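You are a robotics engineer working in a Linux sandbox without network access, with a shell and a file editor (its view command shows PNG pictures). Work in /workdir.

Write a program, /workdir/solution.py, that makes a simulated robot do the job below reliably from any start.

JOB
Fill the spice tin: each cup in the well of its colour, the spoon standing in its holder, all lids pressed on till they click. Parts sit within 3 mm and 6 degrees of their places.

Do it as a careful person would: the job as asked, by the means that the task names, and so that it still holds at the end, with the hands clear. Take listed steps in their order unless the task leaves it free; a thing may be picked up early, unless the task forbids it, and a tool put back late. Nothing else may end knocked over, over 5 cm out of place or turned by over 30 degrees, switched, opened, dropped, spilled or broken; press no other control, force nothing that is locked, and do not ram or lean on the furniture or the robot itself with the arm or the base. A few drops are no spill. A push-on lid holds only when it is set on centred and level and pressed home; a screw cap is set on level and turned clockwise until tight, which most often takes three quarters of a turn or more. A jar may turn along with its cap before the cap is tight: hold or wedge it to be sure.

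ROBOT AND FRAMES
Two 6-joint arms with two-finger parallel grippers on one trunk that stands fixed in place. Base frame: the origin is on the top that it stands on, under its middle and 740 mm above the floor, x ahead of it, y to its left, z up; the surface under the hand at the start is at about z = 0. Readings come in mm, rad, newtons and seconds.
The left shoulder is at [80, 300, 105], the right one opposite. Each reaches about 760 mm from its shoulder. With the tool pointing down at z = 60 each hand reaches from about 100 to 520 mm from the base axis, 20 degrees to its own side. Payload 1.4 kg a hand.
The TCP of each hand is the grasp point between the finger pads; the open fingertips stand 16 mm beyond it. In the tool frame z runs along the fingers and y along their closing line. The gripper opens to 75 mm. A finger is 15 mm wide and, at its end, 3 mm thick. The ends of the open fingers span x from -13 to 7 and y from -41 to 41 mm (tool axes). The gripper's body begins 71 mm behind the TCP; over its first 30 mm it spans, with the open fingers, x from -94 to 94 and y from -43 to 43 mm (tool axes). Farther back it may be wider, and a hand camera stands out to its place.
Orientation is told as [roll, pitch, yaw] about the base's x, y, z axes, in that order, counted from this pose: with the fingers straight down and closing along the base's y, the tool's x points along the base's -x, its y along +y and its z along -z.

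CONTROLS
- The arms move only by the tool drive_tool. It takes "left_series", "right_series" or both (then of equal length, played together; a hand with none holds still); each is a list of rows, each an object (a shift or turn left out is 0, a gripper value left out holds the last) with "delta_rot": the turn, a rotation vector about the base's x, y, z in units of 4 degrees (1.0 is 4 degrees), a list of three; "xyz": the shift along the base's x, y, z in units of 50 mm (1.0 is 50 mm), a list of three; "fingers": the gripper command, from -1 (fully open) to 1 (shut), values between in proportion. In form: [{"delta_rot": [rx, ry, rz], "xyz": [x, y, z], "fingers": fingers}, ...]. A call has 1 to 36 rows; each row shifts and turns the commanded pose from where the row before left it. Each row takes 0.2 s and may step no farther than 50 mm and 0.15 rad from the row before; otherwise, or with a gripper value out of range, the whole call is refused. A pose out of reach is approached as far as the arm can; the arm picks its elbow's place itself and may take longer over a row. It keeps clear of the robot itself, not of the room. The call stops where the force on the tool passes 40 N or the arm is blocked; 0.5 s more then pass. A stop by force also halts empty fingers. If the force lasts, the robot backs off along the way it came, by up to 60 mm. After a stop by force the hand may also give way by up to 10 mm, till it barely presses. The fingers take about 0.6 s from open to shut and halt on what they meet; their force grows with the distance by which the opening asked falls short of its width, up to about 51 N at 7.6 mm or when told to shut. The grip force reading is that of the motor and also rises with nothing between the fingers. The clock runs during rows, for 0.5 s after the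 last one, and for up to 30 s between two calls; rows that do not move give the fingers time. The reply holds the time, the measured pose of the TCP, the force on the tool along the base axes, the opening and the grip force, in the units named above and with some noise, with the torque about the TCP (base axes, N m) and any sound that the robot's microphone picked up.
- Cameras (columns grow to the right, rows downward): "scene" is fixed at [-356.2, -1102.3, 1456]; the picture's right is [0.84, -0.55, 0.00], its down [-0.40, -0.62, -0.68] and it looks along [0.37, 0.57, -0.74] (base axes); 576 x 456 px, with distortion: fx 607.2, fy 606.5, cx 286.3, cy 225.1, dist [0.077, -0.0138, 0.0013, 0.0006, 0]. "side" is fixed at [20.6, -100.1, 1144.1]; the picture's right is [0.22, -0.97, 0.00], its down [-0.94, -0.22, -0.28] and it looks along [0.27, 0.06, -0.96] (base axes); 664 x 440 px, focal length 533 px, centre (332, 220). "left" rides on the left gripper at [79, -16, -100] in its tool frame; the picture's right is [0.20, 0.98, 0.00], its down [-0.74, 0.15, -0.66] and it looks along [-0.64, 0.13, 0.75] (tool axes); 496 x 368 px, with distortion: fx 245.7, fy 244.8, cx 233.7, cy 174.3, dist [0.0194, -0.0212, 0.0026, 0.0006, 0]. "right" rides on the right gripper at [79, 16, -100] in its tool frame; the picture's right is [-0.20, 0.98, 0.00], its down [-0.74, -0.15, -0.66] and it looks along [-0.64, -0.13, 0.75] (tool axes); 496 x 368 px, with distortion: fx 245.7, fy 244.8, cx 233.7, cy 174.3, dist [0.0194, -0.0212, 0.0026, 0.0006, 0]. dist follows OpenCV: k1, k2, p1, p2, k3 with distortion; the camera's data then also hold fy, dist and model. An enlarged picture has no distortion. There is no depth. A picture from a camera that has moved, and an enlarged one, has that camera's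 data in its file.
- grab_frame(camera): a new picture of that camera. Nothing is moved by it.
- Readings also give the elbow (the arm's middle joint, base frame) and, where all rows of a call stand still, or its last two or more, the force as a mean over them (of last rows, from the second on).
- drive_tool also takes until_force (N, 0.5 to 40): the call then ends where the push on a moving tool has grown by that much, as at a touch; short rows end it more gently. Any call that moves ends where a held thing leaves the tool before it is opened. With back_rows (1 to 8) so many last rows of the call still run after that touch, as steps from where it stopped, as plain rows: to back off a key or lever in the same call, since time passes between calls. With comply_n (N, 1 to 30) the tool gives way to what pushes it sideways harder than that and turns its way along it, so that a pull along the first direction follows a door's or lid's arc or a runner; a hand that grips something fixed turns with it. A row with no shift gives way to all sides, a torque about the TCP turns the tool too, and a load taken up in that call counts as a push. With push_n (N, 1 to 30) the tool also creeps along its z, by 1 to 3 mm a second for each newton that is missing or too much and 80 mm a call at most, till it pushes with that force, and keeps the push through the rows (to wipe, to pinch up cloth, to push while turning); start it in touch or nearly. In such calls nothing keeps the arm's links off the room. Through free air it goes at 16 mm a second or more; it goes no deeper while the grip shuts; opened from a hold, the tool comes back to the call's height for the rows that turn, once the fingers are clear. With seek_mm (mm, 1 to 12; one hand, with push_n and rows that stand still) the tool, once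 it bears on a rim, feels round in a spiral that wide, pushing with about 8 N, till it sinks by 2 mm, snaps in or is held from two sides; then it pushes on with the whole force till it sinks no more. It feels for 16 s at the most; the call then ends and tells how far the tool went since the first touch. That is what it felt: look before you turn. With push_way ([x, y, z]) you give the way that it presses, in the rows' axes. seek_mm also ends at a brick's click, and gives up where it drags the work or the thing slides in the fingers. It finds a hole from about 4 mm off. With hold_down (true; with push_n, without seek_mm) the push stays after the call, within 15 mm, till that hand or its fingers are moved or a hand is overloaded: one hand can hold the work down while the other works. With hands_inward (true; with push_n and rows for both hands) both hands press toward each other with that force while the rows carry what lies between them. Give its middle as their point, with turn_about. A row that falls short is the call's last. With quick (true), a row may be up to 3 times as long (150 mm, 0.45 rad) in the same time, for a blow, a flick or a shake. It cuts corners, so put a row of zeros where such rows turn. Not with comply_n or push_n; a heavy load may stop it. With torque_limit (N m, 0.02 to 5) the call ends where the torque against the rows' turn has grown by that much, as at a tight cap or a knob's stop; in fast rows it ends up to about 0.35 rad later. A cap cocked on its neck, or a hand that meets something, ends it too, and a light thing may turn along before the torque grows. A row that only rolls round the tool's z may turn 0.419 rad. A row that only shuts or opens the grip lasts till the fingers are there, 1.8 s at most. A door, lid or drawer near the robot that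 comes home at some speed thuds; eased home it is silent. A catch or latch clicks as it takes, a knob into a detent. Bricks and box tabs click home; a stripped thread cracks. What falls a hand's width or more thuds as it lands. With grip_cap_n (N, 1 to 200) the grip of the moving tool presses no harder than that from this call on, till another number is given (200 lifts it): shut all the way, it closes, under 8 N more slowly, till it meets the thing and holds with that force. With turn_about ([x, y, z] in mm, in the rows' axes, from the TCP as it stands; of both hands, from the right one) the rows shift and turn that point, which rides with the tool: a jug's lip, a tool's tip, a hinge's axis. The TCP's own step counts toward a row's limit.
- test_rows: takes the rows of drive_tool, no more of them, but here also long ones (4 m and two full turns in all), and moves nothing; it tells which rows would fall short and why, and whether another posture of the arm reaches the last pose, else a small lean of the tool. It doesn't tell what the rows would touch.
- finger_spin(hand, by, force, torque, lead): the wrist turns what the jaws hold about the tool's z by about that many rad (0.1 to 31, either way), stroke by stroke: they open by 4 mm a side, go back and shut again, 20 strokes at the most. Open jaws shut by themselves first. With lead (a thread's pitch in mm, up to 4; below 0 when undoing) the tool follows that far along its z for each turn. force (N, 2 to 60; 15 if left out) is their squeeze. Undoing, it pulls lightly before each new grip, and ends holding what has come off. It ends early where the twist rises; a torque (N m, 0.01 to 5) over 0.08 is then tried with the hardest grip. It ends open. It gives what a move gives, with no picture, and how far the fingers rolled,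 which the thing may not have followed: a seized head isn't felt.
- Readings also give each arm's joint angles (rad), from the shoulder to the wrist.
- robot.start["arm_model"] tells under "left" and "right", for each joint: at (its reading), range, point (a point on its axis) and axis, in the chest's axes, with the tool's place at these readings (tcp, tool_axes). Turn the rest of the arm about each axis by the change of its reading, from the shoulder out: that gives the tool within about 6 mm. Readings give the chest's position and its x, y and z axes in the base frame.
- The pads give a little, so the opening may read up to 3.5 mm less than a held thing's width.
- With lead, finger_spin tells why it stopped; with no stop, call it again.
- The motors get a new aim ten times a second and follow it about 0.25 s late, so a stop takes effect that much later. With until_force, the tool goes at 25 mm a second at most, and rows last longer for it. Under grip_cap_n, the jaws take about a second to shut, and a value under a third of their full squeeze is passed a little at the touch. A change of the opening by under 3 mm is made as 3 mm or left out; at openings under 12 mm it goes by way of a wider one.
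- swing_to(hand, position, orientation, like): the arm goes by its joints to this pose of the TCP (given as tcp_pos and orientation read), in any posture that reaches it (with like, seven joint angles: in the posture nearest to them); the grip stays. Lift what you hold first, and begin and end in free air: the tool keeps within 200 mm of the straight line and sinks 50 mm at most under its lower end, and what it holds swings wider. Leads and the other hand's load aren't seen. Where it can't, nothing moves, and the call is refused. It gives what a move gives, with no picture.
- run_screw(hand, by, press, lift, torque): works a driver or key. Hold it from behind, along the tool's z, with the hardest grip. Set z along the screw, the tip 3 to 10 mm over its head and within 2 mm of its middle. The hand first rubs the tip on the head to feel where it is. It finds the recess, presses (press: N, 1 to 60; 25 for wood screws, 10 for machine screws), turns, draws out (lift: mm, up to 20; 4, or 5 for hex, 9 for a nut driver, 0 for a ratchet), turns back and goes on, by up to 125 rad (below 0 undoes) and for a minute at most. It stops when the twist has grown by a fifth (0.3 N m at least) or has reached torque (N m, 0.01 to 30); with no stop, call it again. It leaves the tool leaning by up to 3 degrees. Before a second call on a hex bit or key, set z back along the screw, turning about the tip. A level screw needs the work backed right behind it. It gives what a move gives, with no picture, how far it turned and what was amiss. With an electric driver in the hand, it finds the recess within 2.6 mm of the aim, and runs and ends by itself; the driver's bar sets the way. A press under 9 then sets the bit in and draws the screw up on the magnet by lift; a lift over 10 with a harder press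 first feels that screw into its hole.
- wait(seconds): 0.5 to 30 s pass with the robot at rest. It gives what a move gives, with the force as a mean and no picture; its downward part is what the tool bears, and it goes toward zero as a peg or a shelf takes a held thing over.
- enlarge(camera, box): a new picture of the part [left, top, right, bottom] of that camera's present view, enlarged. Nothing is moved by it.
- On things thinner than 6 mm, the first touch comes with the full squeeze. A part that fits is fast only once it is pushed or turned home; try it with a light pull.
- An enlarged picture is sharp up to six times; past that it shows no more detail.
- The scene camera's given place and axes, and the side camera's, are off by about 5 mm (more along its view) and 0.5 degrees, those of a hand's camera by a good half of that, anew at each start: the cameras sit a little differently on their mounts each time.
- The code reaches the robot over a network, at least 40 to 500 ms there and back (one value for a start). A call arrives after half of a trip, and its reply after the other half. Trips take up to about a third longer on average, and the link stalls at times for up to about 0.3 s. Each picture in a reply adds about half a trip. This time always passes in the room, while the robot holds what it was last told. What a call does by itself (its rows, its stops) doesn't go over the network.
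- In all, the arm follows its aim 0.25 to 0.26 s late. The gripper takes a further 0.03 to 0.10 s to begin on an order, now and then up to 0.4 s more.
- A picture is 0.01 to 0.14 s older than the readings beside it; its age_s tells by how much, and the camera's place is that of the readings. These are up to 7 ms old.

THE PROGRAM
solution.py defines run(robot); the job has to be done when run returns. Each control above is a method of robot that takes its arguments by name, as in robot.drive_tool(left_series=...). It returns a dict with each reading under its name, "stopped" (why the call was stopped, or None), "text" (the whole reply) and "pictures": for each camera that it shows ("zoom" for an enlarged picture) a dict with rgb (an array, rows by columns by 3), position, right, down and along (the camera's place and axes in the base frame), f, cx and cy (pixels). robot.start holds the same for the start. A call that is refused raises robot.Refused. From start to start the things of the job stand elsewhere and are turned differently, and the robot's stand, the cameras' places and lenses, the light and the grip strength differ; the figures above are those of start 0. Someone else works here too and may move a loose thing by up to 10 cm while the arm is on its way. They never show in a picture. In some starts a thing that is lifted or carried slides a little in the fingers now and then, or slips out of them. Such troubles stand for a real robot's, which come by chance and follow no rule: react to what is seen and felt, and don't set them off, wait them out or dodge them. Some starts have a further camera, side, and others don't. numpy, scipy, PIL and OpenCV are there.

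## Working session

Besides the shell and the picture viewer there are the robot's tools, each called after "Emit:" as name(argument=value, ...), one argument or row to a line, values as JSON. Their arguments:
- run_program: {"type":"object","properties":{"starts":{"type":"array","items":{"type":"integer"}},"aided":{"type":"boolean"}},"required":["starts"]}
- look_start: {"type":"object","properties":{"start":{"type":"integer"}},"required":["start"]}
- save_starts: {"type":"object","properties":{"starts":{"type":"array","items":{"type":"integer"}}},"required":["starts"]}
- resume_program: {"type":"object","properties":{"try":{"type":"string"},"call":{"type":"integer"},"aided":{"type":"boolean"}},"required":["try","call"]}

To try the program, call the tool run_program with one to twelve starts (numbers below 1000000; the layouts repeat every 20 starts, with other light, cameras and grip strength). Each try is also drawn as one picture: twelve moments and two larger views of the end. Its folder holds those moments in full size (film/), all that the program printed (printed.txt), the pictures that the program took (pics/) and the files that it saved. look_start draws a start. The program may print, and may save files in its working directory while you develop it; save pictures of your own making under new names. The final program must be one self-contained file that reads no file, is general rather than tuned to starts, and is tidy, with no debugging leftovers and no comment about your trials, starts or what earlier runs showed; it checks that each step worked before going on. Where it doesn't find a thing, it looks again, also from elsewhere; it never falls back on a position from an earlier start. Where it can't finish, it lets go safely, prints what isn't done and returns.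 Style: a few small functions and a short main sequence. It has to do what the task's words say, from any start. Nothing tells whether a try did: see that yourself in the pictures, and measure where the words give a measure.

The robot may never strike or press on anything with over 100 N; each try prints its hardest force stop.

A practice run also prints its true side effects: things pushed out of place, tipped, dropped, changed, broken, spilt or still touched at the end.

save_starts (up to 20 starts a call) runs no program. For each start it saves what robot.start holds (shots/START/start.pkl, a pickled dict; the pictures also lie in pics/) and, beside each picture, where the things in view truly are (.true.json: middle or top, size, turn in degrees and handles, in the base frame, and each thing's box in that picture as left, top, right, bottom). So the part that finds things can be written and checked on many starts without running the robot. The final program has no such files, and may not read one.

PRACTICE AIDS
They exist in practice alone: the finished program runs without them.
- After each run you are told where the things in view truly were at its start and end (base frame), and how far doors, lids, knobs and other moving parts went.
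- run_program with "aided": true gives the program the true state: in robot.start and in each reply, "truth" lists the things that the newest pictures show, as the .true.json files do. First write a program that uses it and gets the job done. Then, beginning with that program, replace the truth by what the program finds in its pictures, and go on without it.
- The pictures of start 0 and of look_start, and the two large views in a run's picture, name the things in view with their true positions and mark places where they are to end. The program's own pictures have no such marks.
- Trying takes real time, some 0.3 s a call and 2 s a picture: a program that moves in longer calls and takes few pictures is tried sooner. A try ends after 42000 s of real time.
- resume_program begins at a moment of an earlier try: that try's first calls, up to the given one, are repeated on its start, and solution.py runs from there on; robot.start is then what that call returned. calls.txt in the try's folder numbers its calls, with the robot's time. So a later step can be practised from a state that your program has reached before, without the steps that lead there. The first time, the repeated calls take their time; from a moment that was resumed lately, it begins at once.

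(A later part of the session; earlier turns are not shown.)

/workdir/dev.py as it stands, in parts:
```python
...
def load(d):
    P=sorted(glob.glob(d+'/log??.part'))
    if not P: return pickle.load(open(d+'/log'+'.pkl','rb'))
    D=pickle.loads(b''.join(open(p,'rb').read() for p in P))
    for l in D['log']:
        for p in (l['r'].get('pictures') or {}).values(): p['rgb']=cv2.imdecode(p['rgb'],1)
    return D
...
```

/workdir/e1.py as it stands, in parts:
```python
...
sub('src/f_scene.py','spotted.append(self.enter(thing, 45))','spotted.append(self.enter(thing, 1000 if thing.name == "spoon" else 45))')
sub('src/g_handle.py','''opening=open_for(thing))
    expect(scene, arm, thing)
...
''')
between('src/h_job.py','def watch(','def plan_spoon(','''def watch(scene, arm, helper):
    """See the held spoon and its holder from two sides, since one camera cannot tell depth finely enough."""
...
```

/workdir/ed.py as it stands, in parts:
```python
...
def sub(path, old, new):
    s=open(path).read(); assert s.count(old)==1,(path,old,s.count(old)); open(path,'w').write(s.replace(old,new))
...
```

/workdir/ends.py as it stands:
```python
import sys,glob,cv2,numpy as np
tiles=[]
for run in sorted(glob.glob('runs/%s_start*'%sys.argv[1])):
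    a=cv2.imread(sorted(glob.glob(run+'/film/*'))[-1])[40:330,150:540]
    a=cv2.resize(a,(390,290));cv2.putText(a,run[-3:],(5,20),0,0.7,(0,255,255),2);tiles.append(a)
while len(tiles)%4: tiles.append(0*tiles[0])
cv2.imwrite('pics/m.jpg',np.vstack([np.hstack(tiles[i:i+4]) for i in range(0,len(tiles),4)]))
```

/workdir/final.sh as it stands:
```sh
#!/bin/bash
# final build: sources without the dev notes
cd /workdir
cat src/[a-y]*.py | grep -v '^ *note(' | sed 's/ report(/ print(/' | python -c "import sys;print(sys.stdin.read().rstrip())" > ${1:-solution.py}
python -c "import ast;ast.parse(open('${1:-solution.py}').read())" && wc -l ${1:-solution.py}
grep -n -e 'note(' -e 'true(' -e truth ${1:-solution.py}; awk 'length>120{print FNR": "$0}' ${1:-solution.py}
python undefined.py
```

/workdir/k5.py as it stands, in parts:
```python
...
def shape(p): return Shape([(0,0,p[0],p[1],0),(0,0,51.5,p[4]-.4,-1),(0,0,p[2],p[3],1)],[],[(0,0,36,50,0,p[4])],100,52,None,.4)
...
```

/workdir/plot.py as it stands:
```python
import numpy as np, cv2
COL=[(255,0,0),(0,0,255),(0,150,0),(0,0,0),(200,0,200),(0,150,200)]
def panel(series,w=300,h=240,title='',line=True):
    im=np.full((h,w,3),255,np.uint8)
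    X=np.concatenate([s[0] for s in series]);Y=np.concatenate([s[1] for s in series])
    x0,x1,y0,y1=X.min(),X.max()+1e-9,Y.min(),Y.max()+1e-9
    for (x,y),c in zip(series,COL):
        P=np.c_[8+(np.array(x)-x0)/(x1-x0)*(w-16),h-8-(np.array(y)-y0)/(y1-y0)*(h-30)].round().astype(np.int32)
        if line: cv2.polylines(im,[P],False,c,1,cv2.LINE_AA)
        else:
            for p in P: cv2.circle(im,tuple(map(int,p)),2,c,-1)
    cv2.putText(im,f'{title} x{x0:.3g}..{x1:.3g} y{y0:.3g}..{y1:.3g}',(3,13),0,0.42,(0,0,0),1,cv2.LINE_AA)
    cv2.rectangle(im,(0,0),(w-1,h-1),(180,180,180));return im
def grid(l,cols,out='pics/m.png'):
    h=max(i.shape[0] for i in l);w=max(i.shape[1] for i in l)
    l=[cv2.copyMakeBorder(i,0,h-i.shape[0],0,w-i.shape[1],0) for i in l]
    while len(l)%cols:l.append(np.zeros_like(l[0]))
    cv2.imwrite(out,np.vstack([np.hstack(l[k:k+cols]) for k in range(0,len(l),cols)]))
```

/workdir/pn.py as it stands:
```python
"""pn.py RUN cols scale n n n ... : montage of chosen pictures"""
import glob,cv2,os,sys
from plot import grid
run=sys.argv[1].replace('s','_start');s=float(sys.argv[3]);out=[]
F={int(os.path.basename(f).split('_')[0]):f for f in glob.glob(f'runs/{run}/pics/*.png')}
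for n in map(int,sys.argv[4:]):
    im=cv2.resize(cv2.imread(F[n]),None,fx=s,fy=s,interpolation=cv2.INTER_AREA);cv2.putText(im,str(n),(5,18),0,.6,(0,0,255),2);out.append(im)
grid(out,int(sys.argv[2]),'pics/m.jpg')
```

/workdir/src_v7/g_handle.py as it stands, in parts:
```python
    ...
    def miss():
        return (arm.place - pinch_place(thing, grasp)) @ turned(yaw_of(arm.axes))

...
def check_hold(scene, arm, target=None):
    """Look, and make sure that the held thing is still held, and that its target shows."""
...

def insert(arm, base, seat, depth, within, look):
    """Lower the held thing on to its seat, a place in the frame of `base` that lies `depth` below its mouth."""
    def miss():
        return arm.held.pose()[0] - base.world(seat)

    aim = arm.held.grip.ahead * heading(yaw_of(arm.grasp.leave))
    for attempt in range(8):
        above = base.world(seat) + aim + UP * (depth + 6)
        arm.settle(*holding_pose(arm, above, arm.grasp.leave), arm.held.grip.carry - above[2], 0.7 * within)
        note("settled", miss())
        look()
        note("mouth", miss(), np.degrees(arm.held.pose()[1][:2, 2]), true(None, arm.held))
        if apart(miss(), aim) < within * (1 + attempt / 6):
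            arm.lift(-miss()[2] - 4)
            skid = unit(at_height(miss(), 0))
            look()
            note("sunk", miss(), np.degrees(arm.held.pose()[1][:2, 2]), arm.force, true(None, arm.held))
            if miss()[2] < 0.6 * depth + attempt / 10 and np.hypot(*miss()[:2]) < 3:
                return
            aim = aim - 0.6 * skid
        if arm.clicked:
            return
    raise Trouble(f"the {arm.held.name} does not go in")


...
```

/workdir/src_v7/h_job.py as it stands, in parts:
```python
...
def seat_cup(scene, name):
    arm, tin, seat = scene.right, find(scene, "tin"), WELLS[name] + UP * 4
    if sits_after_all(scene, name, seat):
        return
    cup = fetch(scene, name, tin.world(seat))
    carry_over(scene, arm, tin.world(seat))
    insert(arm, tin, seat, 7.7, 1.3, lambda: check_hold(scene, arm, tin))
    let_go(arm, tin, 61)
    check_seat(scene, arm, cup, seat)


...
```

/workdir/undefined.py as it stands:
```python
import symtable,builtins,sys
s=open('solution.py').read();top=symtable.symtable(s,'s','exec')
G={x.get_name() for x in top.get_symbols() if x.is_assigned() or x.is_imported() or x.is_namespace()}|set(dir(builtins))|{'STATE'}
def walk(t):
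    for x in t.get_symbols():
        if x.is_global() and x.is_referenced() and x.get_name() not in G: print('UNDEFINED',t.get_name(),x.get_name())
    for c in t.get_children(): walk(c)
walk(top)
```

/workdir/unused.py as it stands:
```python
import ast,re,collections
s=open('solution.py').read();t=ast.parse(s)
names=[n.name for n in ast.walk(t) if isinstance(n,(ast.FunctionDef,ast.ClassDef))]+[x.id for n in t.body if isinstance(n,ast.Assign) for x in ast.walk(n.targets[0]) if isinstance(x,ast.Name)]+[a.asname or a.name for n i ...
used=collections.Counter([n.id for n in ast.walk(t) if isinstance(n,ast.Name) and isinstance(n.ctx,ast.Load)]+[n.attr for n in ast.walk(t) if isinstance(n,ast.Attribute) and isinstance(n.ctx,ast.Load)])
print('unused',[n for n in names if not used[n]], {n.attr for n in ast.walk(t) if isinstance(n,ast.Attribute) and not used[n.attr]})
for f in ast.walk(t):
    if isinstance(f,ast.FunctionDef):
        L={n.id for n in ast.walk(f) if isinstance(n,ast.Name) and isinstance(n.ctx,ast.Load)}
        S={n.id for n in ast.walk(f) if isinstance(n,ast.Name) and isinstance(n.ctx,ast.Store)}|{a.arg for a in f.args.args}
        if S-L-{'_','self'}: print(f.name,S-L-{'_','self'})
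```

```bash
cd /workdir && python - <<'E'
from ed import sub
sub('src/g_handle.py','''def insert(arm, base, seat, depth, within, look):
    """Lower the held thing on to its seat, a place in the frame of `base` that lies `depth` below its mouth."""''','''def insert(arm, base, seat, depth, within, look, short=0.6):
    """Lower the held thing toward its seat, a place in the frame of `base` that lies `depth` below its mouth.

    It may end `short` of the seat by that part of the depth, and slides down the rest when it is let go."""''')
sub('src/g_handle.py','miss()[2] < 0.6 * depth + attempt / 10','miss()[2] < short * depth + attempt / 10')
sub('src/h_job.py','insert(arm, tin, seat, 7.7, 1.3, lambda: check_hold(scene, arm, tin))','insert(arm, tin, seat, 7.7, 1.3, lambda: check_hold(scene, arm, tin), 0.85)')
E
python ns.py 062s504 725 790 REPLY,support,settled,over,hover | cut -c1-100; python t11.py 062_start530 right 349 353; python - <<'E'
from dev import *
L=load('runs/062_start530')['log']
for i in range(349,354):
    r=L[i]['r'];print(i+1,L[i]['name'],r.get('time_s'),r.get('right_grip_width'),r.get('right_gripper_force'))
E
```

```text
[725] gripped 11.8 [-1.7,0.3,1.5] [0.0,-0.3,-0.0]
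[727] lifted [-0.9,0.3,1.3] [0.7,0.2,-0.1]
[730] top [2.6,2.9,45.1] [-0.9,-0.4]
[735] mouth [1.6,0.7,10.1] [-0.2,-0.6] TRUE [-51.5,30.9] z51 t2
[741] mouth [0.0,-0.2,10.5] [-0.0,-0.1] TRUE [-53.5,30.9] z51 t2
[744] sunk [-1.8,-0.6,3.0] [-0.0,-0.1] [1.0,-0.6,8.4] TRUE [-54.5,30.0] z43 t3
[747] press 10 [-0.4,0.3,21.8] [303.2,-239.4,68.0]
[748] press 16 [-1.2,0.1,25.3] [301.9,-239.8,66.6]
[749] press 22 [-0.5,0.8,29.3] [301.4,-240.4,63.9]
[750] press 28 [-0.5,1.6,36.1] [301.4,-240.4,63.5]
[751] press 33 [-1.8,0.4,38.6] [301.6,-240.1,63.1]
[753] TROUBLE the lid of the masoor cup: the lid did not click
[756] fetch lid [308.1,-240.5,45.6] 10
[763] down [-0.6,1.1,0.6]
[766] gripped 11.8 [-0.0,-0.1,-0.1] [0.1,-1.3,-0.0]
[768] lifted [0.2,0.1,0.6] [-0.1,-1.8,0.0]
[771] top [-0.5,-0.4,41.7] [-1.5,-0.3]
[774] mouth [1.2,0.4,11.7] [-0.8,0.0] TRUE [-51.5,29.9] z51 t4
[777] sunk [0.7,0.0,1.8] [-1.6,-0.2] [0.5,-0.3,7.0] TRUE [-53.5,29.9] z40 t3
[780] press 10 [0.9,-1.0,19.6] [306.4,-238.3,65.7]
[782] DONE the lid of the masoor cup
[784] search big lid [333.7,-582.9,135.0]
[784] fetch big lid [340.0,-612.0,4.0] 15
[789] down [-1.6,-2.5,0.1]
351 4 cmd [ -0.9   0.1 -21.4] got [  0.2  -0.3 -21.2] foot [  0.4  -0.3 -21.2] dq [ -1  11  73 -87   0  -2] F [-1.  1.  2.]
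352 4 cmd [0 0 0] got [ 3.9 -0.2 -0.6] foot [ 4.6 -0.4 -0.6] dq [  1   0   3 -20   1   0] F [ 1. -2.  2.]
353 4 cmd [0 0 0] got [-2.2  0.2 -1.7] foot [-2.5  0.2 -1.7] dq [0 0 6 1 0 5] F [ 0. -0.  1.]
350 enlarge None None None
351 drive_tool 557.5 26.2 0.0
352 drive_tool 563.8 13.4 8.7
353 drive_tool 565.5 26.5 0.1
354 drive_tool 567.2 26.5 0.1
```

```bash
cd /workdir && ./final.sh && python unused.py && cp solution.py final_v7.py && rm -r src_v7 && cp -r src src_v7 && awk 'length>120{print FILENAME": "FNR}' solution.py; grep -n -i "note(\|truth\|pickle\|open(\|start [0-9]\|run 0\|debug" solution.py; sed -n 1,60p solution.py
```

```text
1679 solution.py
unused ['run'] set()
edges {'eye'}
"""Fill the spice tin: the spoon, the seven cups, their lids, and last the big lid."""
import collections
import copy
import itertools

import cv2
import numpy as np
from scipy.ndimage import gaussian_filter1d
from scipy.spatial.transform import Rotation

# Lengths are in mm and angles in degrees, except for joint angles and rotation vectors.
UP = np.array([0.0, 0.0, 1.0])
DOWN = np.diag([-1.0, 1.0, -1.0])          # tool axes with the fingers straight down


class Trouble(Exception):
    """A step did not work out."""


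# ---------------------------------------------------------------- geometry

def rot(vector):
    return cv2.Rodrigues(np.asarray(vector, float))[0]


def rotvec(matrix):
    return Rotation.from_matrix(matrix).as_rotvec()


def unit(vectors):
    return vectors / (np.linalg.norm(vectors, axis=-1, keepdims=True) + 1e-9)


def heading(degrees):
    angle = np.radians(degrees)
    return np.stack([np.cos(angle), np.sin(angle), 0 * angle], -1)


def bearing(vector):
    return np.degrees(np.arctan2(vector[1], vector[0]))


def wrap(degrees, period=360.0):
    return (degrees + period / 2) % period - period / 2


def apart(a, b):
    return float(np.hypot(a[0] - b[0], a[1] - b[1]))


def at_height(point, z):
    return np.array([point[0], point[1], z], float)


def turned(yaw):
    return rot(UP * np.radians(yaw))


def yaw_of(axes):
    return bearing(axes[:, 1]) - 90
```

Emit:
run_program(
  starts=[610,611,612,613,614,615,616,617,618,619],
)

```text
start 610: the program ran to its end; ended at 1071 s after 669 calls; force stops 0; side effects: none; picture: runs/064_start610/film.png
truly, at the start (base frame, mm): round spice tin middle [312.0, -303.0, 25.0], turned -87.0 degrees; little brass spoon middle [418.0, 153.0, 30.0], turned -90.0 degrees; mustard cup middle [210.0, -123.0, 25.0], turned -90.0 degrees; masoor cup middle [210.0, -31.0, 25.0], turned -90.0 degrees; turmeric cup middle [210.0, 61.0, 25.0], turned -90.0 degrees; fennel cup middle [210.0, 153.0, 25.0], turned -90.0 degrees; cumin cup middle [314.0, -123.0, 25.0], turned -90.0 degrees; chilli cup middle [314.0, -31.0, 25.0], turned -90.0 degrees; urad cup middle [314.0, 61.0, 25.0], turned -90.0 degrees; clear cup lid middle [314.0, 153.0, 16.0], turned -90.0 degrees; clear cup lid middle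 [418.0, -123.0, 16.0], turned -90.0 degrees; clear cup lid middle [418.0, -31.0, 16.0], turned -90.0 degrees; clear cup lid middle [418.0, 61.0, 16.0], turned -90.0 degrees; clear cup lid middle [210.0, -475.0, 16.0], turned -90.0 degrees; clear cup lid middle [314.0, -475.0, 16.0], turned -90.0 degrees; clear cup lid middle [418.0, -475.0, 16.0], turned -90.0 degrees
truly, at the end (base frame, mm): round spice tin middle [314.0, -302.0, 25.0], turned -86.0 degrees; little brass spoon middle [396.0, -296.0, 38.0], turned -85.0 degrees; mustard cup middle [364.0, -269.0, 25.0], turned -91.0 degrees; masoor cup middle [259.0, -275.0, 25.0], turned -167.0 degrees; turmeric cup middle [313.0, -303.0, 25.0], turned -161.0 degrees; fennel cup middle [310.0, -241.0, 25.0], turned 126.0 degrees; cumin cup middle [263.0, -337.0, 25.0], turned -109.0 degrees; chilli cup middle [317.0, -363.0, 25.0], turned 123.0 degrees; urad cup middle [368.0, -330.0, 25.0], turned 173.0 degrees; clear cup lid middle [310.0, -241.0, 53.0], turned 177.0 degrees; clear cup lid middle [368.0, -330.0, 53.0], turned -122.0 degrees; clear cup lid middle [317.0, -363.0, 53.0], turned -144.0 degrees; clear cup lid middle [263.0, -337.0, 53.0], turned -171.0 degrees; clear cup lid middle [259.0, -275.0, 53.0], turned -50.0 degrees; clear cup lid middle [313.0, -303.0, 53.0], turned -52.0 degrees; clear cup lid middle [364.0, -269.0, 53.0], turned -57.0 degrees
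Trouble with the masoor cup: the masoor is not to be seen
The tin is filled and closed.

start 611: the program ran to its end; ended at 1275 s after 875 calls; force stops 0; side effects: none; picture: runs/064_start611/film.png
truly, at the start (base frame, mm): round spice tin middle [400.0, -115.0, 25.0], turned -98.0 degrees; little brass spoon middle [451.0, 371.0, 30.0], turned -88.0 degrees; mustard cup middle [252.0, 89.0, 25.0], turned -88.0 degrees; masoor cup middle [249.0, 181.0, 25.0], turned -88.0 degrees; turmeric cup middle [246.0, 273.0, 25.0], turned -88.0 degrees; fennel cup middle [243.0, 365.0, 25.0], turned -88.0 degrees; cumin cup middle [355.0, 92.0, 25.0], turned -88.0 degrees; chilli cup middle [353.0, 184.0, 25.0], turned -88.0 degrees; urad cup middle [350.0, 276.0, 25.0], turned -88.0 degrees; clear cup lid middle [347.0, 368.0, 16.0], turned -88.0 degrees; clear cup lid middle [459.0, 95.0, 16.0], turned -88.0 degrees; clear cup lid middle [457.0, 187.0, 16.0], turned -88.0 degrees; clear cup lid middle [454.0, 279.0, 16.0], turned -88.0 degrees; clear cup lid middle [239.0, -297.0, 16.0], turned -90.0 degrees; clear cup lid middle [343.0, -297.0, 16.0], turned -90.0 degrees; clear cup lid middle [447.0, -297.0, 16.0], turned -90.0 degrees
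truly, at the end (base frame, mm): round spice tin middle [400.0, -115.0, 25.0], turned -98.0 degrees; little brass spoon middle [482.0, -126.0, 38.0], turned -99.0 degrees; mustard cup middle [457.0, -93.0, 25.0], turned -106.0 degrees; masoor cup middle [352.0, -76.0, 25.0], turned 57.0 degrees; turmeric cup middle [399.0, -115.0, 25.0], turned 168.0 degrees; fennel cup middle [409.0, -55.0, 25.0], turned -167.0 degrees; cumin cup middle [344.0, -137.0, 25.0], turned -136.0 degrees; chilli cup middle [391.0, -176.0, 25.0], turned -141.0 degrees; urad cup middle [447.0, -153.0, 25.0], turned 124.0 degrees; clear cup lid middle [352.0, -76.0, 53.0], turned 158.0 degrees; clear cup lid middle [391.0, -176.0, 53.0], turned 175.0 degrees; clear cup lid middle [344.0, -137.0, 53.0], turned -179.0 degrees; clear cup lid middle [409.0, -55.0, 53.0], turned 172.0 degrees; clear cup lid middle [399.0, -115.0, 53.0], turned -49.0 degrees; clear cup lid middle [447.0, -153.0, 53.0], turned -69.0 degrees; clear cup lid middle [457.0, -93.0, 53.0], turned -63.0 degrees
Trouble with the fennel cup: stopped in row 9 (right hand): the held thing left the tool; the commanded pose is now the measured one
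Trouble with the masoor cup: stopped in row 10 (right hand): the held thing left the tool; the commanded pose is now the measured one
The tin is filled and closed.

start 612: the program ran to its end; ended at 1277 s after 823 calls; force stops 0; side effects: none; picture: runs/064_start612/film.png
truly, at the start (base frame, mm): round spice tin middle [375.0, -151.0, 25.0], turned -96.0 degrees; little brass spoon middle [455.0, 309.0, 30.0], turned -95.0 degrees; mustard cup middle [225.0, 51.0, 25.0], turned -95.0 degrees; masoor cup middle [233.0, 142.0, 25.0], turned -95.0 degrees; turmeric cup middle [240.0, 234.0, 25.0], turned -95.0 degrees; fennel cup middle [247.0, 326.0, 25.0], turned -95.0 degrees; cumin cup middle [329.0, 42.0, 25.0], turned -95.0 degrees; chilli cup middle [336.0, 134.0, 25.0], turned -95.0 degrees; urad cup middle [344.0, 226.0, 25.0], turned -95.0 degrees; clear cup lid middle [351.0, 318.0, 16.0], turned -95.0 degrees; clear cup lid middle [433.0, 34.0, 16.0], turned -95.0 degrees; clear cup lid middle [440.0, 126.0, 16.0], turned -95.0 degrees; clear cup lid middle [447.0, 218.0, 16.0], turned -95.0 degrees; clear cup lid middle [249.0, -339.0, 16.0], turned -90.0 degrees; clear cup lid middle [353.0, -338.0, 16.0], turned -90.0 degrees; clear cup lid middle [457.0, -337.0, 16.0], turned -90.0 degrees
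truly, at the end (base frame, mm): round spice tin middle [376.0, -150.0, 25.0], turned -96.0 degrees; little brass spoon middle [458.0, -160.0, 38.0], turned -96.0 degrees; mustard cup middle [432.0, -125.0, 25.0], turned -117.0 degrees; masoor cup middle [327.0, -115.0, 25.0], turned 158.0 degrees; turmeric cup middle [376.0, -151.0, 25.0], turned 173.0 degrees; fennel cup middle [383.0, -90.0, 25.0], turned -143.0 degrees; cumin cup middle [320.0, -175.0, 25.0], turned -139.0 degrees; chilli cup middle [370.0, -212.0, 25.0], turned -137.0 degrees; urad cup middle [426.0, -187.0, 25.0], turned 106.0 degrees; clear cup lid middle [383.0, -90.0, 53.0], turned 155.0 degrees; clear cup lid middle [432.0, -125.0, 53.0], turned -110.0 degrees; clear cup lid middle [370.0, -212.0, 53.0], turned 172.0 degrees; clear cup lid middle [320.0, -175.0, 53.0], turned 164.0 degrees; clear cup lid middle [327.0, -115.0, 53.0], turned -36.0 degrees; clear cup lid middle [376.0, -151.0, 53.0], turned -57.0 degrees; clear cup lid middle [426.0, -187.0, 53.0], turned -66.0 degrees
The tin is filled and closed.

start 613: the program ran to its end; ended at 1646 s after 854 calls; force stops 0; side effects: none; picture: runs/064_start613/film.png
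truly, at the start (base frame, mm): round spice tin middle [359.0, -201.0, 25.0], turned -79.0 degrees; little brass spoon middle [456.0, 272.0, 30.0], turned -90.0 degrees; mustard cup middle [245.0, -3.0, 25.0], turned -90.0 degrees; masoor cup middle [246.0, 89.0, 25.0], turned -90.0 degrees; turmeric cup middle [247.0, 181.0, 25.0], turned -90.0 degrees; fennel cup middle [248.0, 273.0, 25.0], turned -90.0 degrees; cumin cup middle [349.0, -4.0, 25.0], turned -90.0 degrees; chilli cup middle [350.0, 88.0, 25.0], turned -90.0 degrees; urad cup middle [351.0, 180.0, 25.0], turned -90.0 degrees; clear cup lid middle [352.0, 272.0, 16.0], turned -90.0 degrees; clear cup lid middle [453.0, -4.0, 16.0], turned -90.0 degrees; clear cup lid middle [454.0, 88.0, 16.0], turned -90.0 degrees; clear cup lid middle [455.0, 180.0, 16.0], turned -90.0 degrees; clear cup lid middle [241.0, -400.0, 16.0], turned -87.0 degrees; clear cup lid middle [345.0, -395.0, 16.0], turned -87.0 degrees; clear cup lid middle [449.0, -389.0, 16.0], turned -87.0 degrees
truly, at the end (base frame, mm): round spice tin middle [363.0, -201.0, 25.0], turned -80.0 degrees; little brass spoon middle [443.0, -187.0, 38.0], turned -81.0 degrees; mustard cup middle [410.0, -161.0, 25.0], turned -92.0 degrees; masoor cup middle [306.0, -180.0, 25.0], turned -176.0 degrees; turmeric cup middle [362.0, -202.0, 25.0], turned -58.0 degrees; fennel cup middle [352.0, -141.0, 25.0], turned -94.0 degrees; cumin cup middle [315.0, -240.0, 25.0], turned -118.0 degrees; chilli cup middle [374.0, -262.0, 25.0], turned -59.0 degrees; urad cup middle [420.0, -222.0, 25.0], turned -111.0 degrees; clear cup lid middle [352.0, -141.0, 53.0], turned 180.0 degrees; clear cup lid middle [410.0, -161.0, 53.0], turned -108.0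 degrees; clear cup lid middle [374.0, -262.0, 53.0], turned -176.0 degrees; clear cup lid middle [315.0, -240.0, 53.0], turned -179.0 degrees; clear cup lid middle [306.0, -180.0, 53.0], turned -30.0 degrees; clear cup lid middle [362.0, -202.0, 53.0], turned -49.0 degrees; clear cup lid middle [420.0, -222.0, 53.0], turned -62.0 degrees
The tin is filled and closed.

start 614: the program ran to its end; ended at 1471 s after 891 calls; force stops 0; side effects: none; picture: runs/064_start614/film.png
truly, at the start (base frame, mm): round spice tin middle [385.0, -101.0, 25.0], turned -89.0 degrees; little brass spoon middle [456.0, 367.0, 30.0], turned -92.0 degrees; mustard cup middle [240.0, 97.0, 25.0], turned -92.0 degrees; masoor cup middle [242.0, 189.0, 25.0], turned -92.0 degrees; turmeric cup middle [245.0, 281.0, 25.0], turned -92.0 degrees; fennel cup middle [248.0, 373.0, 25.0], turned -92.0 degrees; cumin cup middle [344.0, 94.0, 25.0], turned -92.0 degrees; chilli cup middle [346.0, 186.0, 25.0], turned -92.0 degrees; urad cup middle [349.0, 278.0, 25.0], turned -92.0 degrees; clear cup lid middle [352.0, 370.0, 16.0], turned -92.0 degrees; clear cup lid middle [448.0, 91.0, 16.0], turned -92.0 degrees; clear cup lid middle [450.0, 183.0, 16.0], turned -92.0 degrees; clear cup lid middle [453.0, 275.0, 16.0], turned -92.0 degrees; clear cup lid middle [246.0, -290.0, 16.0], turned -88.0 degrees; clear cup lid middle [350.0, -285.0, 16.0], turned -88.0 degrees; clear cup lid middle [454.0, -281.0, 16.0], turned -88.0 degrees
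truly, at the end (base frame, mm): round spice tin middle [385.0, -101.0, 25.0], turned -89.0 degrees; little brass spoon middle [468.0, -100.0, 38.0], turned -89.0 degrees; mustard cup middle [437.0, -69.0, 25.0], turned -103.0 degrees; masoor cup middle [332.0, -72.0, 25.0], turned 138.0 degrees; turmeric cup middle [385.0, -102.0, 25.0], turned 166.0 degrees; fennel cup middle [385.0, -39.0, 25.0], turned -137.0 degrees; cumin cup middle [332.0, -132.0, 25.0], turned -166.0 degrees; chilli cup middle [386.0, -162.0, 25.0], turned -134.0 degrees; urad cup middle [439.0, -131.0, 25.0], turned 133.0 degrees; clear cup lid middle [385.0, -39.0, 53.0], turned 159.0 degrees; clear cup lid middle [437.0, -69.0, 53.0], turned -168.0 degrees; clear cup lid middle [386.0, -162.0, 53.0], turned 172.0 degrees; clear cup lid middle [332.0, -132.0, 53.0], turned 169.0 degrees; clear cup lid middle [332.0, -72.0, 53.0], turned -45.0 degrees; clear cup lid middle [385.0, -102.0, 53.0], turned -59.0 degrees; clear cup lid middle [439.0, -131.0, 53.0], turned -66.0 degrees
The tin is filled and closed.

start 615: the program ran to its end; ended at 1486 s after 1001 calls; force stops 0; side effects: none; picture: runs/064_start615/film.png
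truly, at the start (base frame, mm): round spice tin middle [383.0, -100.0, 25.0], turned -87.0 degrees; little brass spoon middle [442.0, 367.0, 30.0], turned -86.0 degrees; mustard cup middle [253.0, 77.0, 25.0], turned -86.0 degrees; masoor cup middle [247.0, 169.0, 25.0], turned -86.0 degrees; turmeric cup middle [240.0, 260.0, 25.0], turned -86.0 degrees; fennel cup middle [234.0, 352.0, 25.0], turned -86.0 degrees; cumin cup middle [357.0, 84.0, 25.0], turned -86.0 degrees; chilli cup middle [350.0, 176.0, 25.0], turned -86.0 degrees; urad cup middle [344.0, 268.0, 25.0], turned -86.0 degrees; clear cup lid middle [338.0, 359.0, 16.0], turned -86.0 degrees; clear cup lid middle [460.0, 91.0, 16.0], turned -86.0 degrees; clear cup lid middle [454.0, 183.0, 16.0], turned -86.0 degrees; clear cup lid middle [448.0, 275.0, 16.0], turned -86.0 degrees; clear cup lid middle [254.0, -275.0, 16.0], turned -91.0 degrees; clear cup lid middle [358.0, -276.0, 16.0], turned -91.0 degrees; clear cup lid middle [462.0, -278.0, 16.0], turned -91.0 degrees
truly, at the end (base frame, mm): round spice tin middle [384.0, -101.0, 25.0], turned -87.0 degrees; little brass spoon middle [465.0, -97.0, 38.0], turned -87.0 degrees; mustard cup middle [436.0, -67.0, 25.0], turned -99.0 degrees; masoor cup middle [330.0, -73.0, 25.0], turned -125.0 degrees; turmeric cup middle [384.0, -101.0, 25.0], turned 178.0 degrees; fennel cup middle [381.0, -38.0, 25.0], turned -135.0 degrees; cumin cup middle [332.0, -135.0, 25.0], turned -171.0 degrees; chilli cup middle [386.0, -161.0, 25.0], turned -126.0 degrees; urad cup middle [438.0, -127.0, 25.0], turned 142.0 degrees; clear cup lid middle [381.0, -38.0, 53.0], turned 165.0 degrees; clear cup lid middle [436.0, -67.0, 53.0], turned -162.0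 degrees; clear cup lid middle [386.0, -161.0, 53.0], turned 179.0 degrees; clear cup lid middle [332.0, -135.0, 53.0], turned 173.0 degrees; clear cup lid middle [330.0, -73.0, 53.0], turned -53.0 degrees; clear cup lid middle [384.0, -101.0, 53.0], turned -66.0 degrees; clear cup lid middle [438.0, -127.0, 53.0], turned -70.0 degrees
Trouble with the masoor cup: the masoor does not sit right
The tin is filled and closed.

start 616: the program ran to its end; ended at 1491 s after 890 calls; force stops 0; side effects: none; picture: runs/064_start616/film.png
truly, at the start (base frame, mm): round spice tin middle [402.0, -98.0, 25.0], turned -90.0 degrees; little brass spoon middle [442.0, 372.0, 30.0], turned -88.0 degrees; mustard cup middle [245.0, 88.0, 25.0], turned -88.0 degrees; masoor cup middle [242.0, 180.0, 25.0], turned -88.0 degrees; turmeric cup middle [238.0, 272.0, 25.0], turned -88.0 degrees; fennel cup middle [234.0, 364.0, 25.0], turned -88.0 degrees; cumin cup middle [349.0, 92.0, 25.0], turned -88.0 degrees; chilli cup middle [346.0, 184.0, 25.0], turned -88.0 degrees; urad cup middle [342.0, 276.0, 25.0], turned -88.0 degrees; clear cup lid middle [338.0, 368.0, 16.0], turned -88.0 degrees; clear cup lid middle [453.0, 96.0, 16.0], turned -88.0 degrees; clear cup lid middle [449.0, 188.0, 16.0], turned -88.0 degrees; clear cup lid middle [446.0, 280.0, 16.0], turned -88.0 degrees; clear cup lid middle [239.0, -269.0, 16.0], turned -91.0 degrees; clear cup lid middle [343.0, -271.0, 16.0], turned -91.0 degrees; clear cup lid middle [447.0, -273.0, 16.0], turned -91.0 degrees
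truly, at the end (base frame, mm): round spice tin middle [402.0, -98.0, 25.0], turned -90.0 degrees; little brass spoon middle [484.0, -98.0, 38.0], turned -91.0 degrees; mustard cup middle [457.0, -68.0, 25.0], turned -103.0 degrees; masoor cup middle [349.0, -68.0, 25.0], turned 136.0 degrees; turmeric cup middle [401.0, -99.0, 25.0], turned 157.0 degrees; fennel cup middle [403.0, -38.0, 25.0], turned -153.0 degrees; cumin cup middle [348.0, -129.0, 25.0], turned -129.0 degrees; chilli cup middle [401.0, -159.0, 25.0], turned -138.0 degrees; urad cup middle [455.0, -129.0, 25.0], turned 136.0 degrees; clear cup lid middle [349.0, -68.0, 53.0], turned 160.0 degrees; clear cup lid middle [401.0, -159.0, 53.0], turned -179.0 degrees; clear cup lid middle [348.0, -129.0, 53.0], turned -178.0 degrees; clear cup lid middle [403.0, -38.0, 53.0], turned 175.0 degrees; clear cup lid middle [401.0, -99.0, 53.0], turned -58.0 degrees; clear cup lid middle [455.0, -129.0, 53.0], turned -75.0 degrees; clear cup lid middle [457.0, -68.0, 53.0], turned -65.0 degrees
Trouble with the lid of the chilli cup: the lid is not to be seen
The tin is filled and closed.

start 617: the program ran to its end; ended at 1189 s after 795 calls; force stops 0; side effects: none; picture: runs/064_start617/film.png
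truly, at the start (base frame, mm): round spice tin middle [407.0, -197.0, 25.0], turned -90.0 degrees; little brass spoon middle [468.0, 253.0, 30.0], turned -90.0 degrees; mustard cup middle [260.0, -23.0, 25.0], turned -90.0 degrees; masoor cup middle [260.0, 69.0, 25.0], turned -90.0 degrees; turmeric cup middle [260.0, 161.0, 25.0], turned -90.0 degrees; fennel cup middle [260.0, 253.0, 25.0], turned -90.0 degrees; cumin cup middle [364.0, -23.0, 25.0], turned -90.0 degrees; chilli cup middle [364.0, 69.0, 25.0], turned -90.0 degrees; urad cup middle [364.0, 161.0, 25.0], turned -90.0 degrees; clear cup lid middle [364.0, 253.0, 16.0], turned -90.0 degrees; clear cup lid middle [468.0, -23.0, 16.0], turned -90.0 degrees; clear cup lid middle [468.0, 69.0, 16.0], turned -90.0 degrees; clear cup lid middle [468.0, 161.0, 16.0], turned -90.0 degrees; clear cup lid middle [239.0, -387.0, 16.0], turned -87.0 degrees; clear cup lid middle [343.0, -383.0, 16.0], turned -87.0 degrees; clear cup lid middle [447.0, -378.0, 16.0], turned -87.0 degrees
truly, at the end (base frame, mm): round spice tin middle [408.0, -197.0, 25.0], turned -90.0 degrees; little brass spoon middle [490.0, -197.0, 38.0], turned -90.0 degrees; mustard cup middle [462.0, -167.0, 25.0], turned -96.0 degrees; masoor cup middle [354.0, -167.0, 25.0], turned 180.0 degrees; turmeric cup middle [407.0, -198.0, 25.0], turned -141.0 degrees; fennel cup middle [408.0, -137.0, 25.0], turned -89.0 degrees; cumin cup middle [353.0, -228.0, 25.0], turned -121.0 degrees; chilli cup middle [407.0, -258.0, 25.0], turned -72.0 degrees; urad cup middle [460.0, -229.0, 25.0], turned 147.0 degrees; clear cup lid middle [408.0, -137.0, 53.0], turned -166.0 degrees; clear cup lid middle [462.0, -167.0, 53.0], turned -106.0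 degrees; clear cup lid middle [407.0, -258.0, 53.0], turned -161.0 degrees; clear cup lid middle [353.0, -228.0, 53.0], turned -167.0 degrees; clear cup lid middle [354.0, -167.0, 53.0], turned -37.0 degrees; clear cup lid middle [407.0, -198.0, 53.0], turned -55.0 degrees; clear cup lid middle [460.0, -229.0, 53.0], turned -66.0 degrees
Trouble with the cumin cup: the cumin is not to be seen
The tin is filled and closed.

start 618: the program ran to its end; ended at 1384 s after 828 calls; force stops 0; side effects: none; picture: runs/064_start618/film.png
truly, at the start (base frame, mm): round spice tin middle [382.0, -113.0, 25.0], turned -92.0 degrees; little brass spoon middle [443.0, 346.0, 30.0], turned -90.0 degrees; mustard cup middle [236.0, 69.0, 25.0], turned -90.0 degrees; masoor cup middle [235.0, 161.0, 25.0], turned -90.0 degrees; turmeric cup middle [235.0, 253.0, 25.0], turned -90.0 degrees; fennel cup middle [235.0, 345.0, 25.0], turned -90.0 degrees; cumin cup middle [340.0, 70.0, 25.0], turned -90.0 degrees; chilli cup middle [339.0, 162.0, 25.0], turned -90.0 degrees; urad cup middle [339.0, 254.0, 25.0], turned -90.0 degrees; clear cup lid middle [339.0, 346.0, 16.0], turned -90.0 degrees; clear cup lid middle [444.0, 70.0, 16.0], turned -90.0 degrees; clear cup lid middle [443.0, 162.0, 16.0], turned -90.0 degrees; clear cup lid middle [443.0, 254.0, 16.0], turned -90.0 degrees; clear cup lid middle [234.0, -294.0, 16.0], turned -89.0 degrees; clear cup lid middle [338.0, -291.0, 16.0], turned -89.0 degrees; clear cup lid middle [442.0, -289.0, 16.0], turned -89.0 degrees
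truly, at the end (base frame, mm): round spice tin middle [384.0, -114.0, 25.0], turned -93.0 degrees; little brass spoon middle [466.0, -117.0, 38.0], turned -93.0 degrees; mustard cup middle [437.0, -86.0, 25.0], turned -102.0 degrees; masoor cup middle [333.0, -80.0, 25.0], turned 139.0 degrees; turmeric cup middle [384.0, -115.0, 25.0], turned 174.0 degrees; fennel cup middle [388.0, -52.0, 25.0], turned -145.0 degrees; cumin cup middle [330.0, -141.0, 25.0], turned -132.0 degrees; chilli cup middle [381.0, -175.0, 25.0], turned -127.0 degrees; urad cup middle [435.0, -147.0, 25.0], turned 136.0 degrees; clear cup lid middle [333.0, -80.0, 53.0], turned 163.0 degrees; clear cup lid middle [381.0, -175.0, 53.0], turned -173.0 degrees; clear cup lid middle [330.0, -141.0, 53.0], turned -177.0 degrees; clear cup lid middle [388.0, -52.0, 53.0], turned 180.0 degrees; clear cup lid middle [384.0, -115.0, 53.0], turned -48.0 degrees; clear cup lid middle [435.0, -147.0, 53.0], turned -68.0 degrees; clear cup lid middle [437.0, -86.0, 53.0], turned -61.0 degrees
The tin is filled and closed.

start 619: the program ran to its end; ended at 1407 s after 934 calls; force stops 0; side effects: none; picture: runs/064_start619/film.png
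truly, at the start (base frame, mm): round spice tin middle [310.0, -105.0, 25.0], turned -85.0 degrees; little brass spoon middle [398.0, 365.0, 30.0], turned -91.0 degrees; mustard cup middle [184.0, 94.0, 25.0], turned -91.0 degrees; masoor cup middle [186.0, 186.0, 25.0], turned -91.0 degrees; turmeric cup middle [188.0, 278.0, 25.0], turned -91.0 degrees; fennel cup middle [190.0, 370.0, 25.0], turned -91.0 degrees; cumin cup middle [288.0, 92.0, 25.0], turned -91.0 degrees; chilli cup middle [290.0, 184.0, 25.0], turned -91.0 degrees; urad cup middle [292.0, 275.0, 25.0], turned -91.0 degrees; clear cup lid middle [294.0, 367.0, 16.0], turned -91.0 degrees; clear cup lid middle [392.0, 89.0, 16.0], turned -91.0 degrees; clear cup lid middle [394.0, 181.0, 16.0], turned -91.0 degrees; clear cup lid middle [396.0, 273.0, 16.0], turned -91.0 degrees; clear cup lid middle [198.0, -298.0, 16.0], turned -88.0 degrees; clear cup lid middle [302.0, -294.0, 16.0], turned -88.0 degrees; clear cup lid middle [406.0, -291.0, 16.0], turned -88.0 degrees
truly, at the end (base frame, mm): round spice tin middle [313.0, -106.0, 25.0], turned -85.0 degrees; little brass spoon middle [395.0, -98.0, 38.0], turned -85.0 degrees; mustard cup middle [362.0, -71.0, 25.0], turned -117.0 degrees; masoor cup middle [257.0, -80.0, 25.0], turned 96.0 degrees; turmeric cup middle [313.0, -107.0, 25.0], turned 148.0 degrees; fennel cup middle [307.0, -46.0, 25.0], turned -168.0 degrees; cumin cup middle [263.0, -142.0, 25.0], turned -131.0 degrees; chilli cup middle [318.0, -168.0, 25.0], turned -125.0 degrees; urad cup middle [368.0, -133.0, 25.0], turned 145.0 degrees; clear cup lid middle [307.0, -46.0, 53.0], turned 161.0 degrees; clear cup lid middle [362.0, -71.0, 53.0], turned -158.0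 degrees; clear cup lid middle [318.0, -168.0, 53.0], turned 179.0 degrees; clear cup lid middle [263.0, -142.0, 53.0], turned 175.0 degrees; clear cup lid middle [257.0, -80.0, 53.0], turned -14.0 degrees; clear cup lid middle [313.0, -107.0, 53.0], turned -51.0 degrees; clear cup lid middle [368.0, -133.0, 53.0], turned -58.0 degrees
The tin is filled and closed.
```

```bash
cd /workdir && python - <<'E'
import numpy as np
# tin x y yaw | spoon x y yaw | mustard masoor turmeric fennel cumin chilli urad
R={610:"314 -302 -86 396 -296 -85 364 -269 259 -275 313 -303 310 -241 263 -337 317 -363 368 -330",
611:"400 -115 -98 482 -126 -99 457 -93 352 -76 399 -115 409 -55 344 -137 391 -176 447 -153",
612:"376 -150 -96 458 -160 -96 432 -125 327 -115 376 -151 383 -90 320 -175 370 -212 426 -187",
613:"363 -201 -80 443 -187 -81 410 -161 306 -180 362 -202 352 -141 315 -240 374 -262 420 -222",
614:"385 -101 -89 468 -100 -89 437 -69 332 -72 385 -102 385 -39 332 -132 386 -162 439 -131",
615:"384 -101 -87 465 -97 -87 436 -67 330 -73 384 -101 381 -38 332 -135 386 -161 438 -127",
616:"402 -98 -90 484 -98 -91 457 -68 349 -68 401 -99 403 -38 348 -129 401 -159 455 -129",
617:"408 -197 -90 490 -197 -90 462 -167 354 -167 407 -198 408 -137 353 -228 407 -258 460 -229",
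618:"384 -114 -93 466 -117 -93 437 -86 333 -80 384 -115 388 -52 330 -141 381 -175 435 -147",
619:"313 -106 -85 395 -98 -85 362 -71 257 -80 313 -107 307 -46 263 -142 318 -168 368 -133"}
for k,s in R.items():
    v=np.array(s.split(),float);c=v[0]+1j*v[1];t=np.exp(1j*np.radians(v[2]+90))
    W=np.array([61.3,61.3,0,61.3,61.3,61.3,61.3])*np.exp(1j*np.radians([30,150,0,90,-150,-90,-30]))
    print(k,'worst cup %.1f mm'%np.abs(v[6::2]+1j*v[7::2]-c-t*W).max(),'spoon %.1f mm %d deg'%(abs(v[3]+1j*v[4]-c-82.2*t),v[5]-v[2]))
E
python ends.py 064; cmp solution.py final_v7.py && echo same
```

```text
610 worst cup 1.6 mm spoon 0.3 mm 1 deg
611 worst cup 1.3 mm spoon 0.7 mm -1 deg
612 worst cup 1.2 mm spoon 1.4 mm 0 deg
613 worst cup 1.4 mm spoon 1.0 mm -1 deg
614 worst cup 1.3 mm spoon 0.9 mm 0 deg
615 worst cup 1.9 mm spoon 1.1 mm 0 deg
616 worst cup 2.0 mm spoon 0.2 mm -1 deg
617 worst cup 1.9 mm spoon 0.2 mm 0 deg
618 worst cup 1.6 mm spoon 1.3 mm 0 deg
619 worst cup 1.3 mm spoon 0.8 mm 0 deg
same
```

View /workdir/pics/m.jpg

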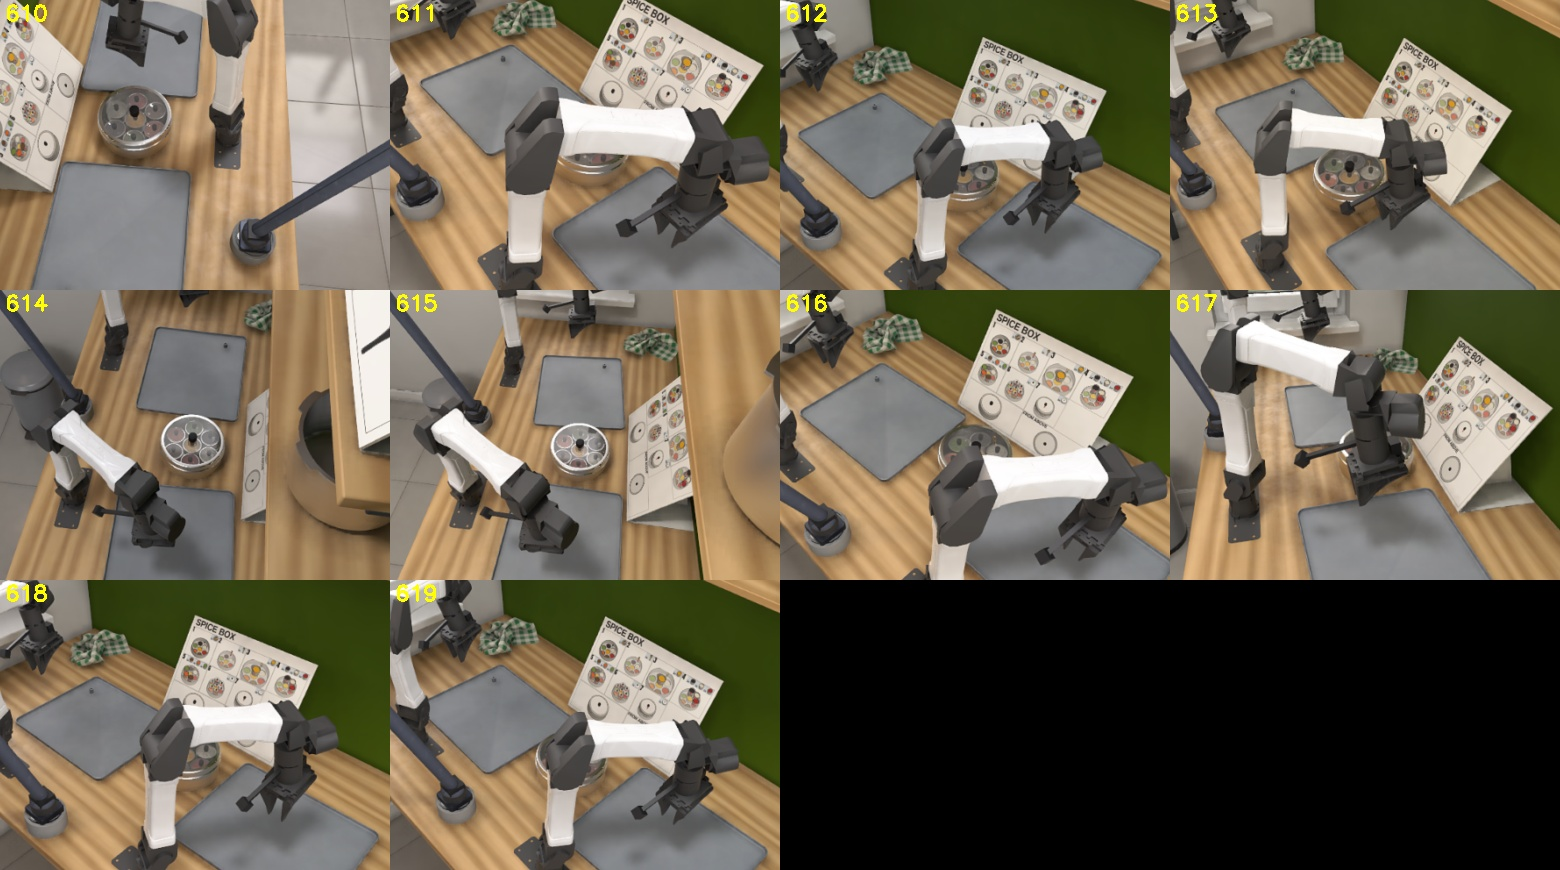

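```bash
cd /workdir && cat ends.py; ls runs/064_start617/film; python - <<'E'
import cv2,numpy as np
out=[]
for k in(611,617,618,619):
    im=cv2.imread(f'runs/064_start{k}/film.png');print(im.shape);h=im.shape[0]
    im=im[int(h*.55):];im=cv2.resize(im,(900,int(900*im.shape[0]/im.shape[1])),interpolation=cv2.INTER_AREA);cv2.putText(im,str(k),(5,25),0,.8,(0,255,255),2);out.append(im)
from plot import grid
grid(out,2,'pics/m1.jpg')
E
ls runs/064_start615/pics/*.png | sed 's/.*\///;s/.png//' | sort -n | awk -F_ '$1>=440 && $1<=560 {printf "%s%s ",$1,substr($2,1,1)}'
```

```text
import sys,glob,cv2,numpy as np
tiles=[]
for run in sorted(glob.glob('runs/%s_start*'%sys.argv[1])):
    a=cv2.imread(sorted(glob.glob(run+'/film/*'))[-1])[40:330,150:540]
    a=cv2.resize(a,(390,290));cv2.putText(a,run[-3:],(5,20),0,0.7,(0,255,255),2);tiles.append(a)
while len(tiles)%4: tiles.append(0*tiles[0])
cv2.imwrite('pics/m.jpg',np.vstack([np.hstack(tiles[i:i+4]) for i in range(0,len(tiles),4)]))
00_0s.png
01_42s.png
02_88s.png
03_135s.png
04_194s.png
05_276s.png
06_388s.png
07_538s.png
08_747s.png
09_877s.png
10_1029s.png
11_1189s.png
(1000, 1280, 3)
(1000, 1280, 3)
(1000, 1280, 3)
(1000, 1280, 3)
441r 442z 445r 446z 448r 450r 451z 454r 455z 460r 461z 463r 464z 467r 468z 471l 472z 474l 475z 479l 480z 482l 484l 488l 489z 492r 493z 495r 496z 499r 500z 503r 504z 506r 508r 509z 511r 512z 515r 516z 518r 519z 522r 523z 527l 528z 530l 531z 533l 534z 537l 538z 540l 542l 546l 547z 551r 552z 554r 555z 557r 558z 
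```

View /workdir/pics/m1.jpg

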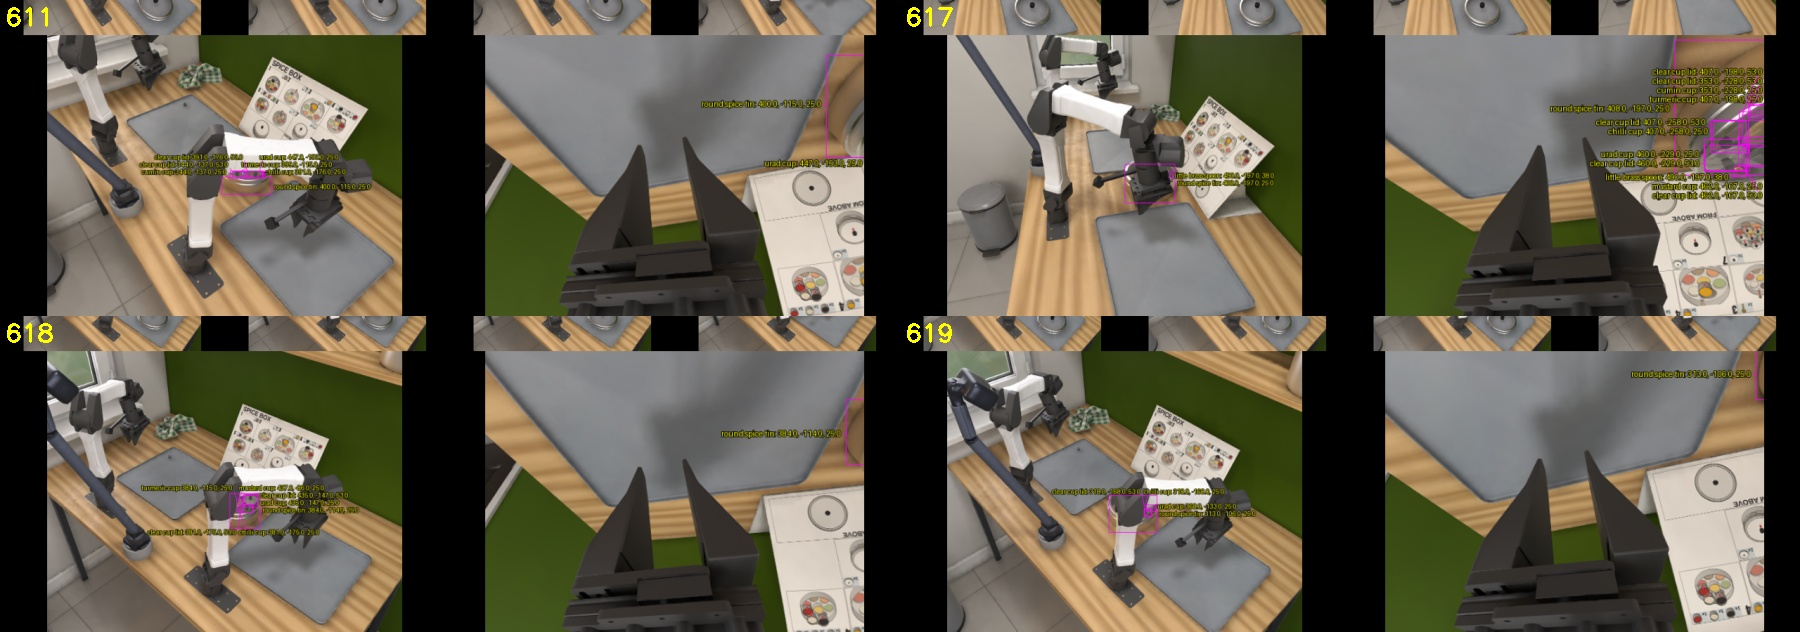

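```bash
cd /workdir && N=$(ls runs/064_start615/pics/*zoom.png | sed 's/.*\///;s/_.*//' | sort -n | awk '$1>=560 && $1<=625' | head -15 | tr '\n' ' '); echo $N; python pn.py 064s615 5 0.6 $N
```

```text
562 566 571 574 581 584 588 591 594 597 601 605 610 620
```

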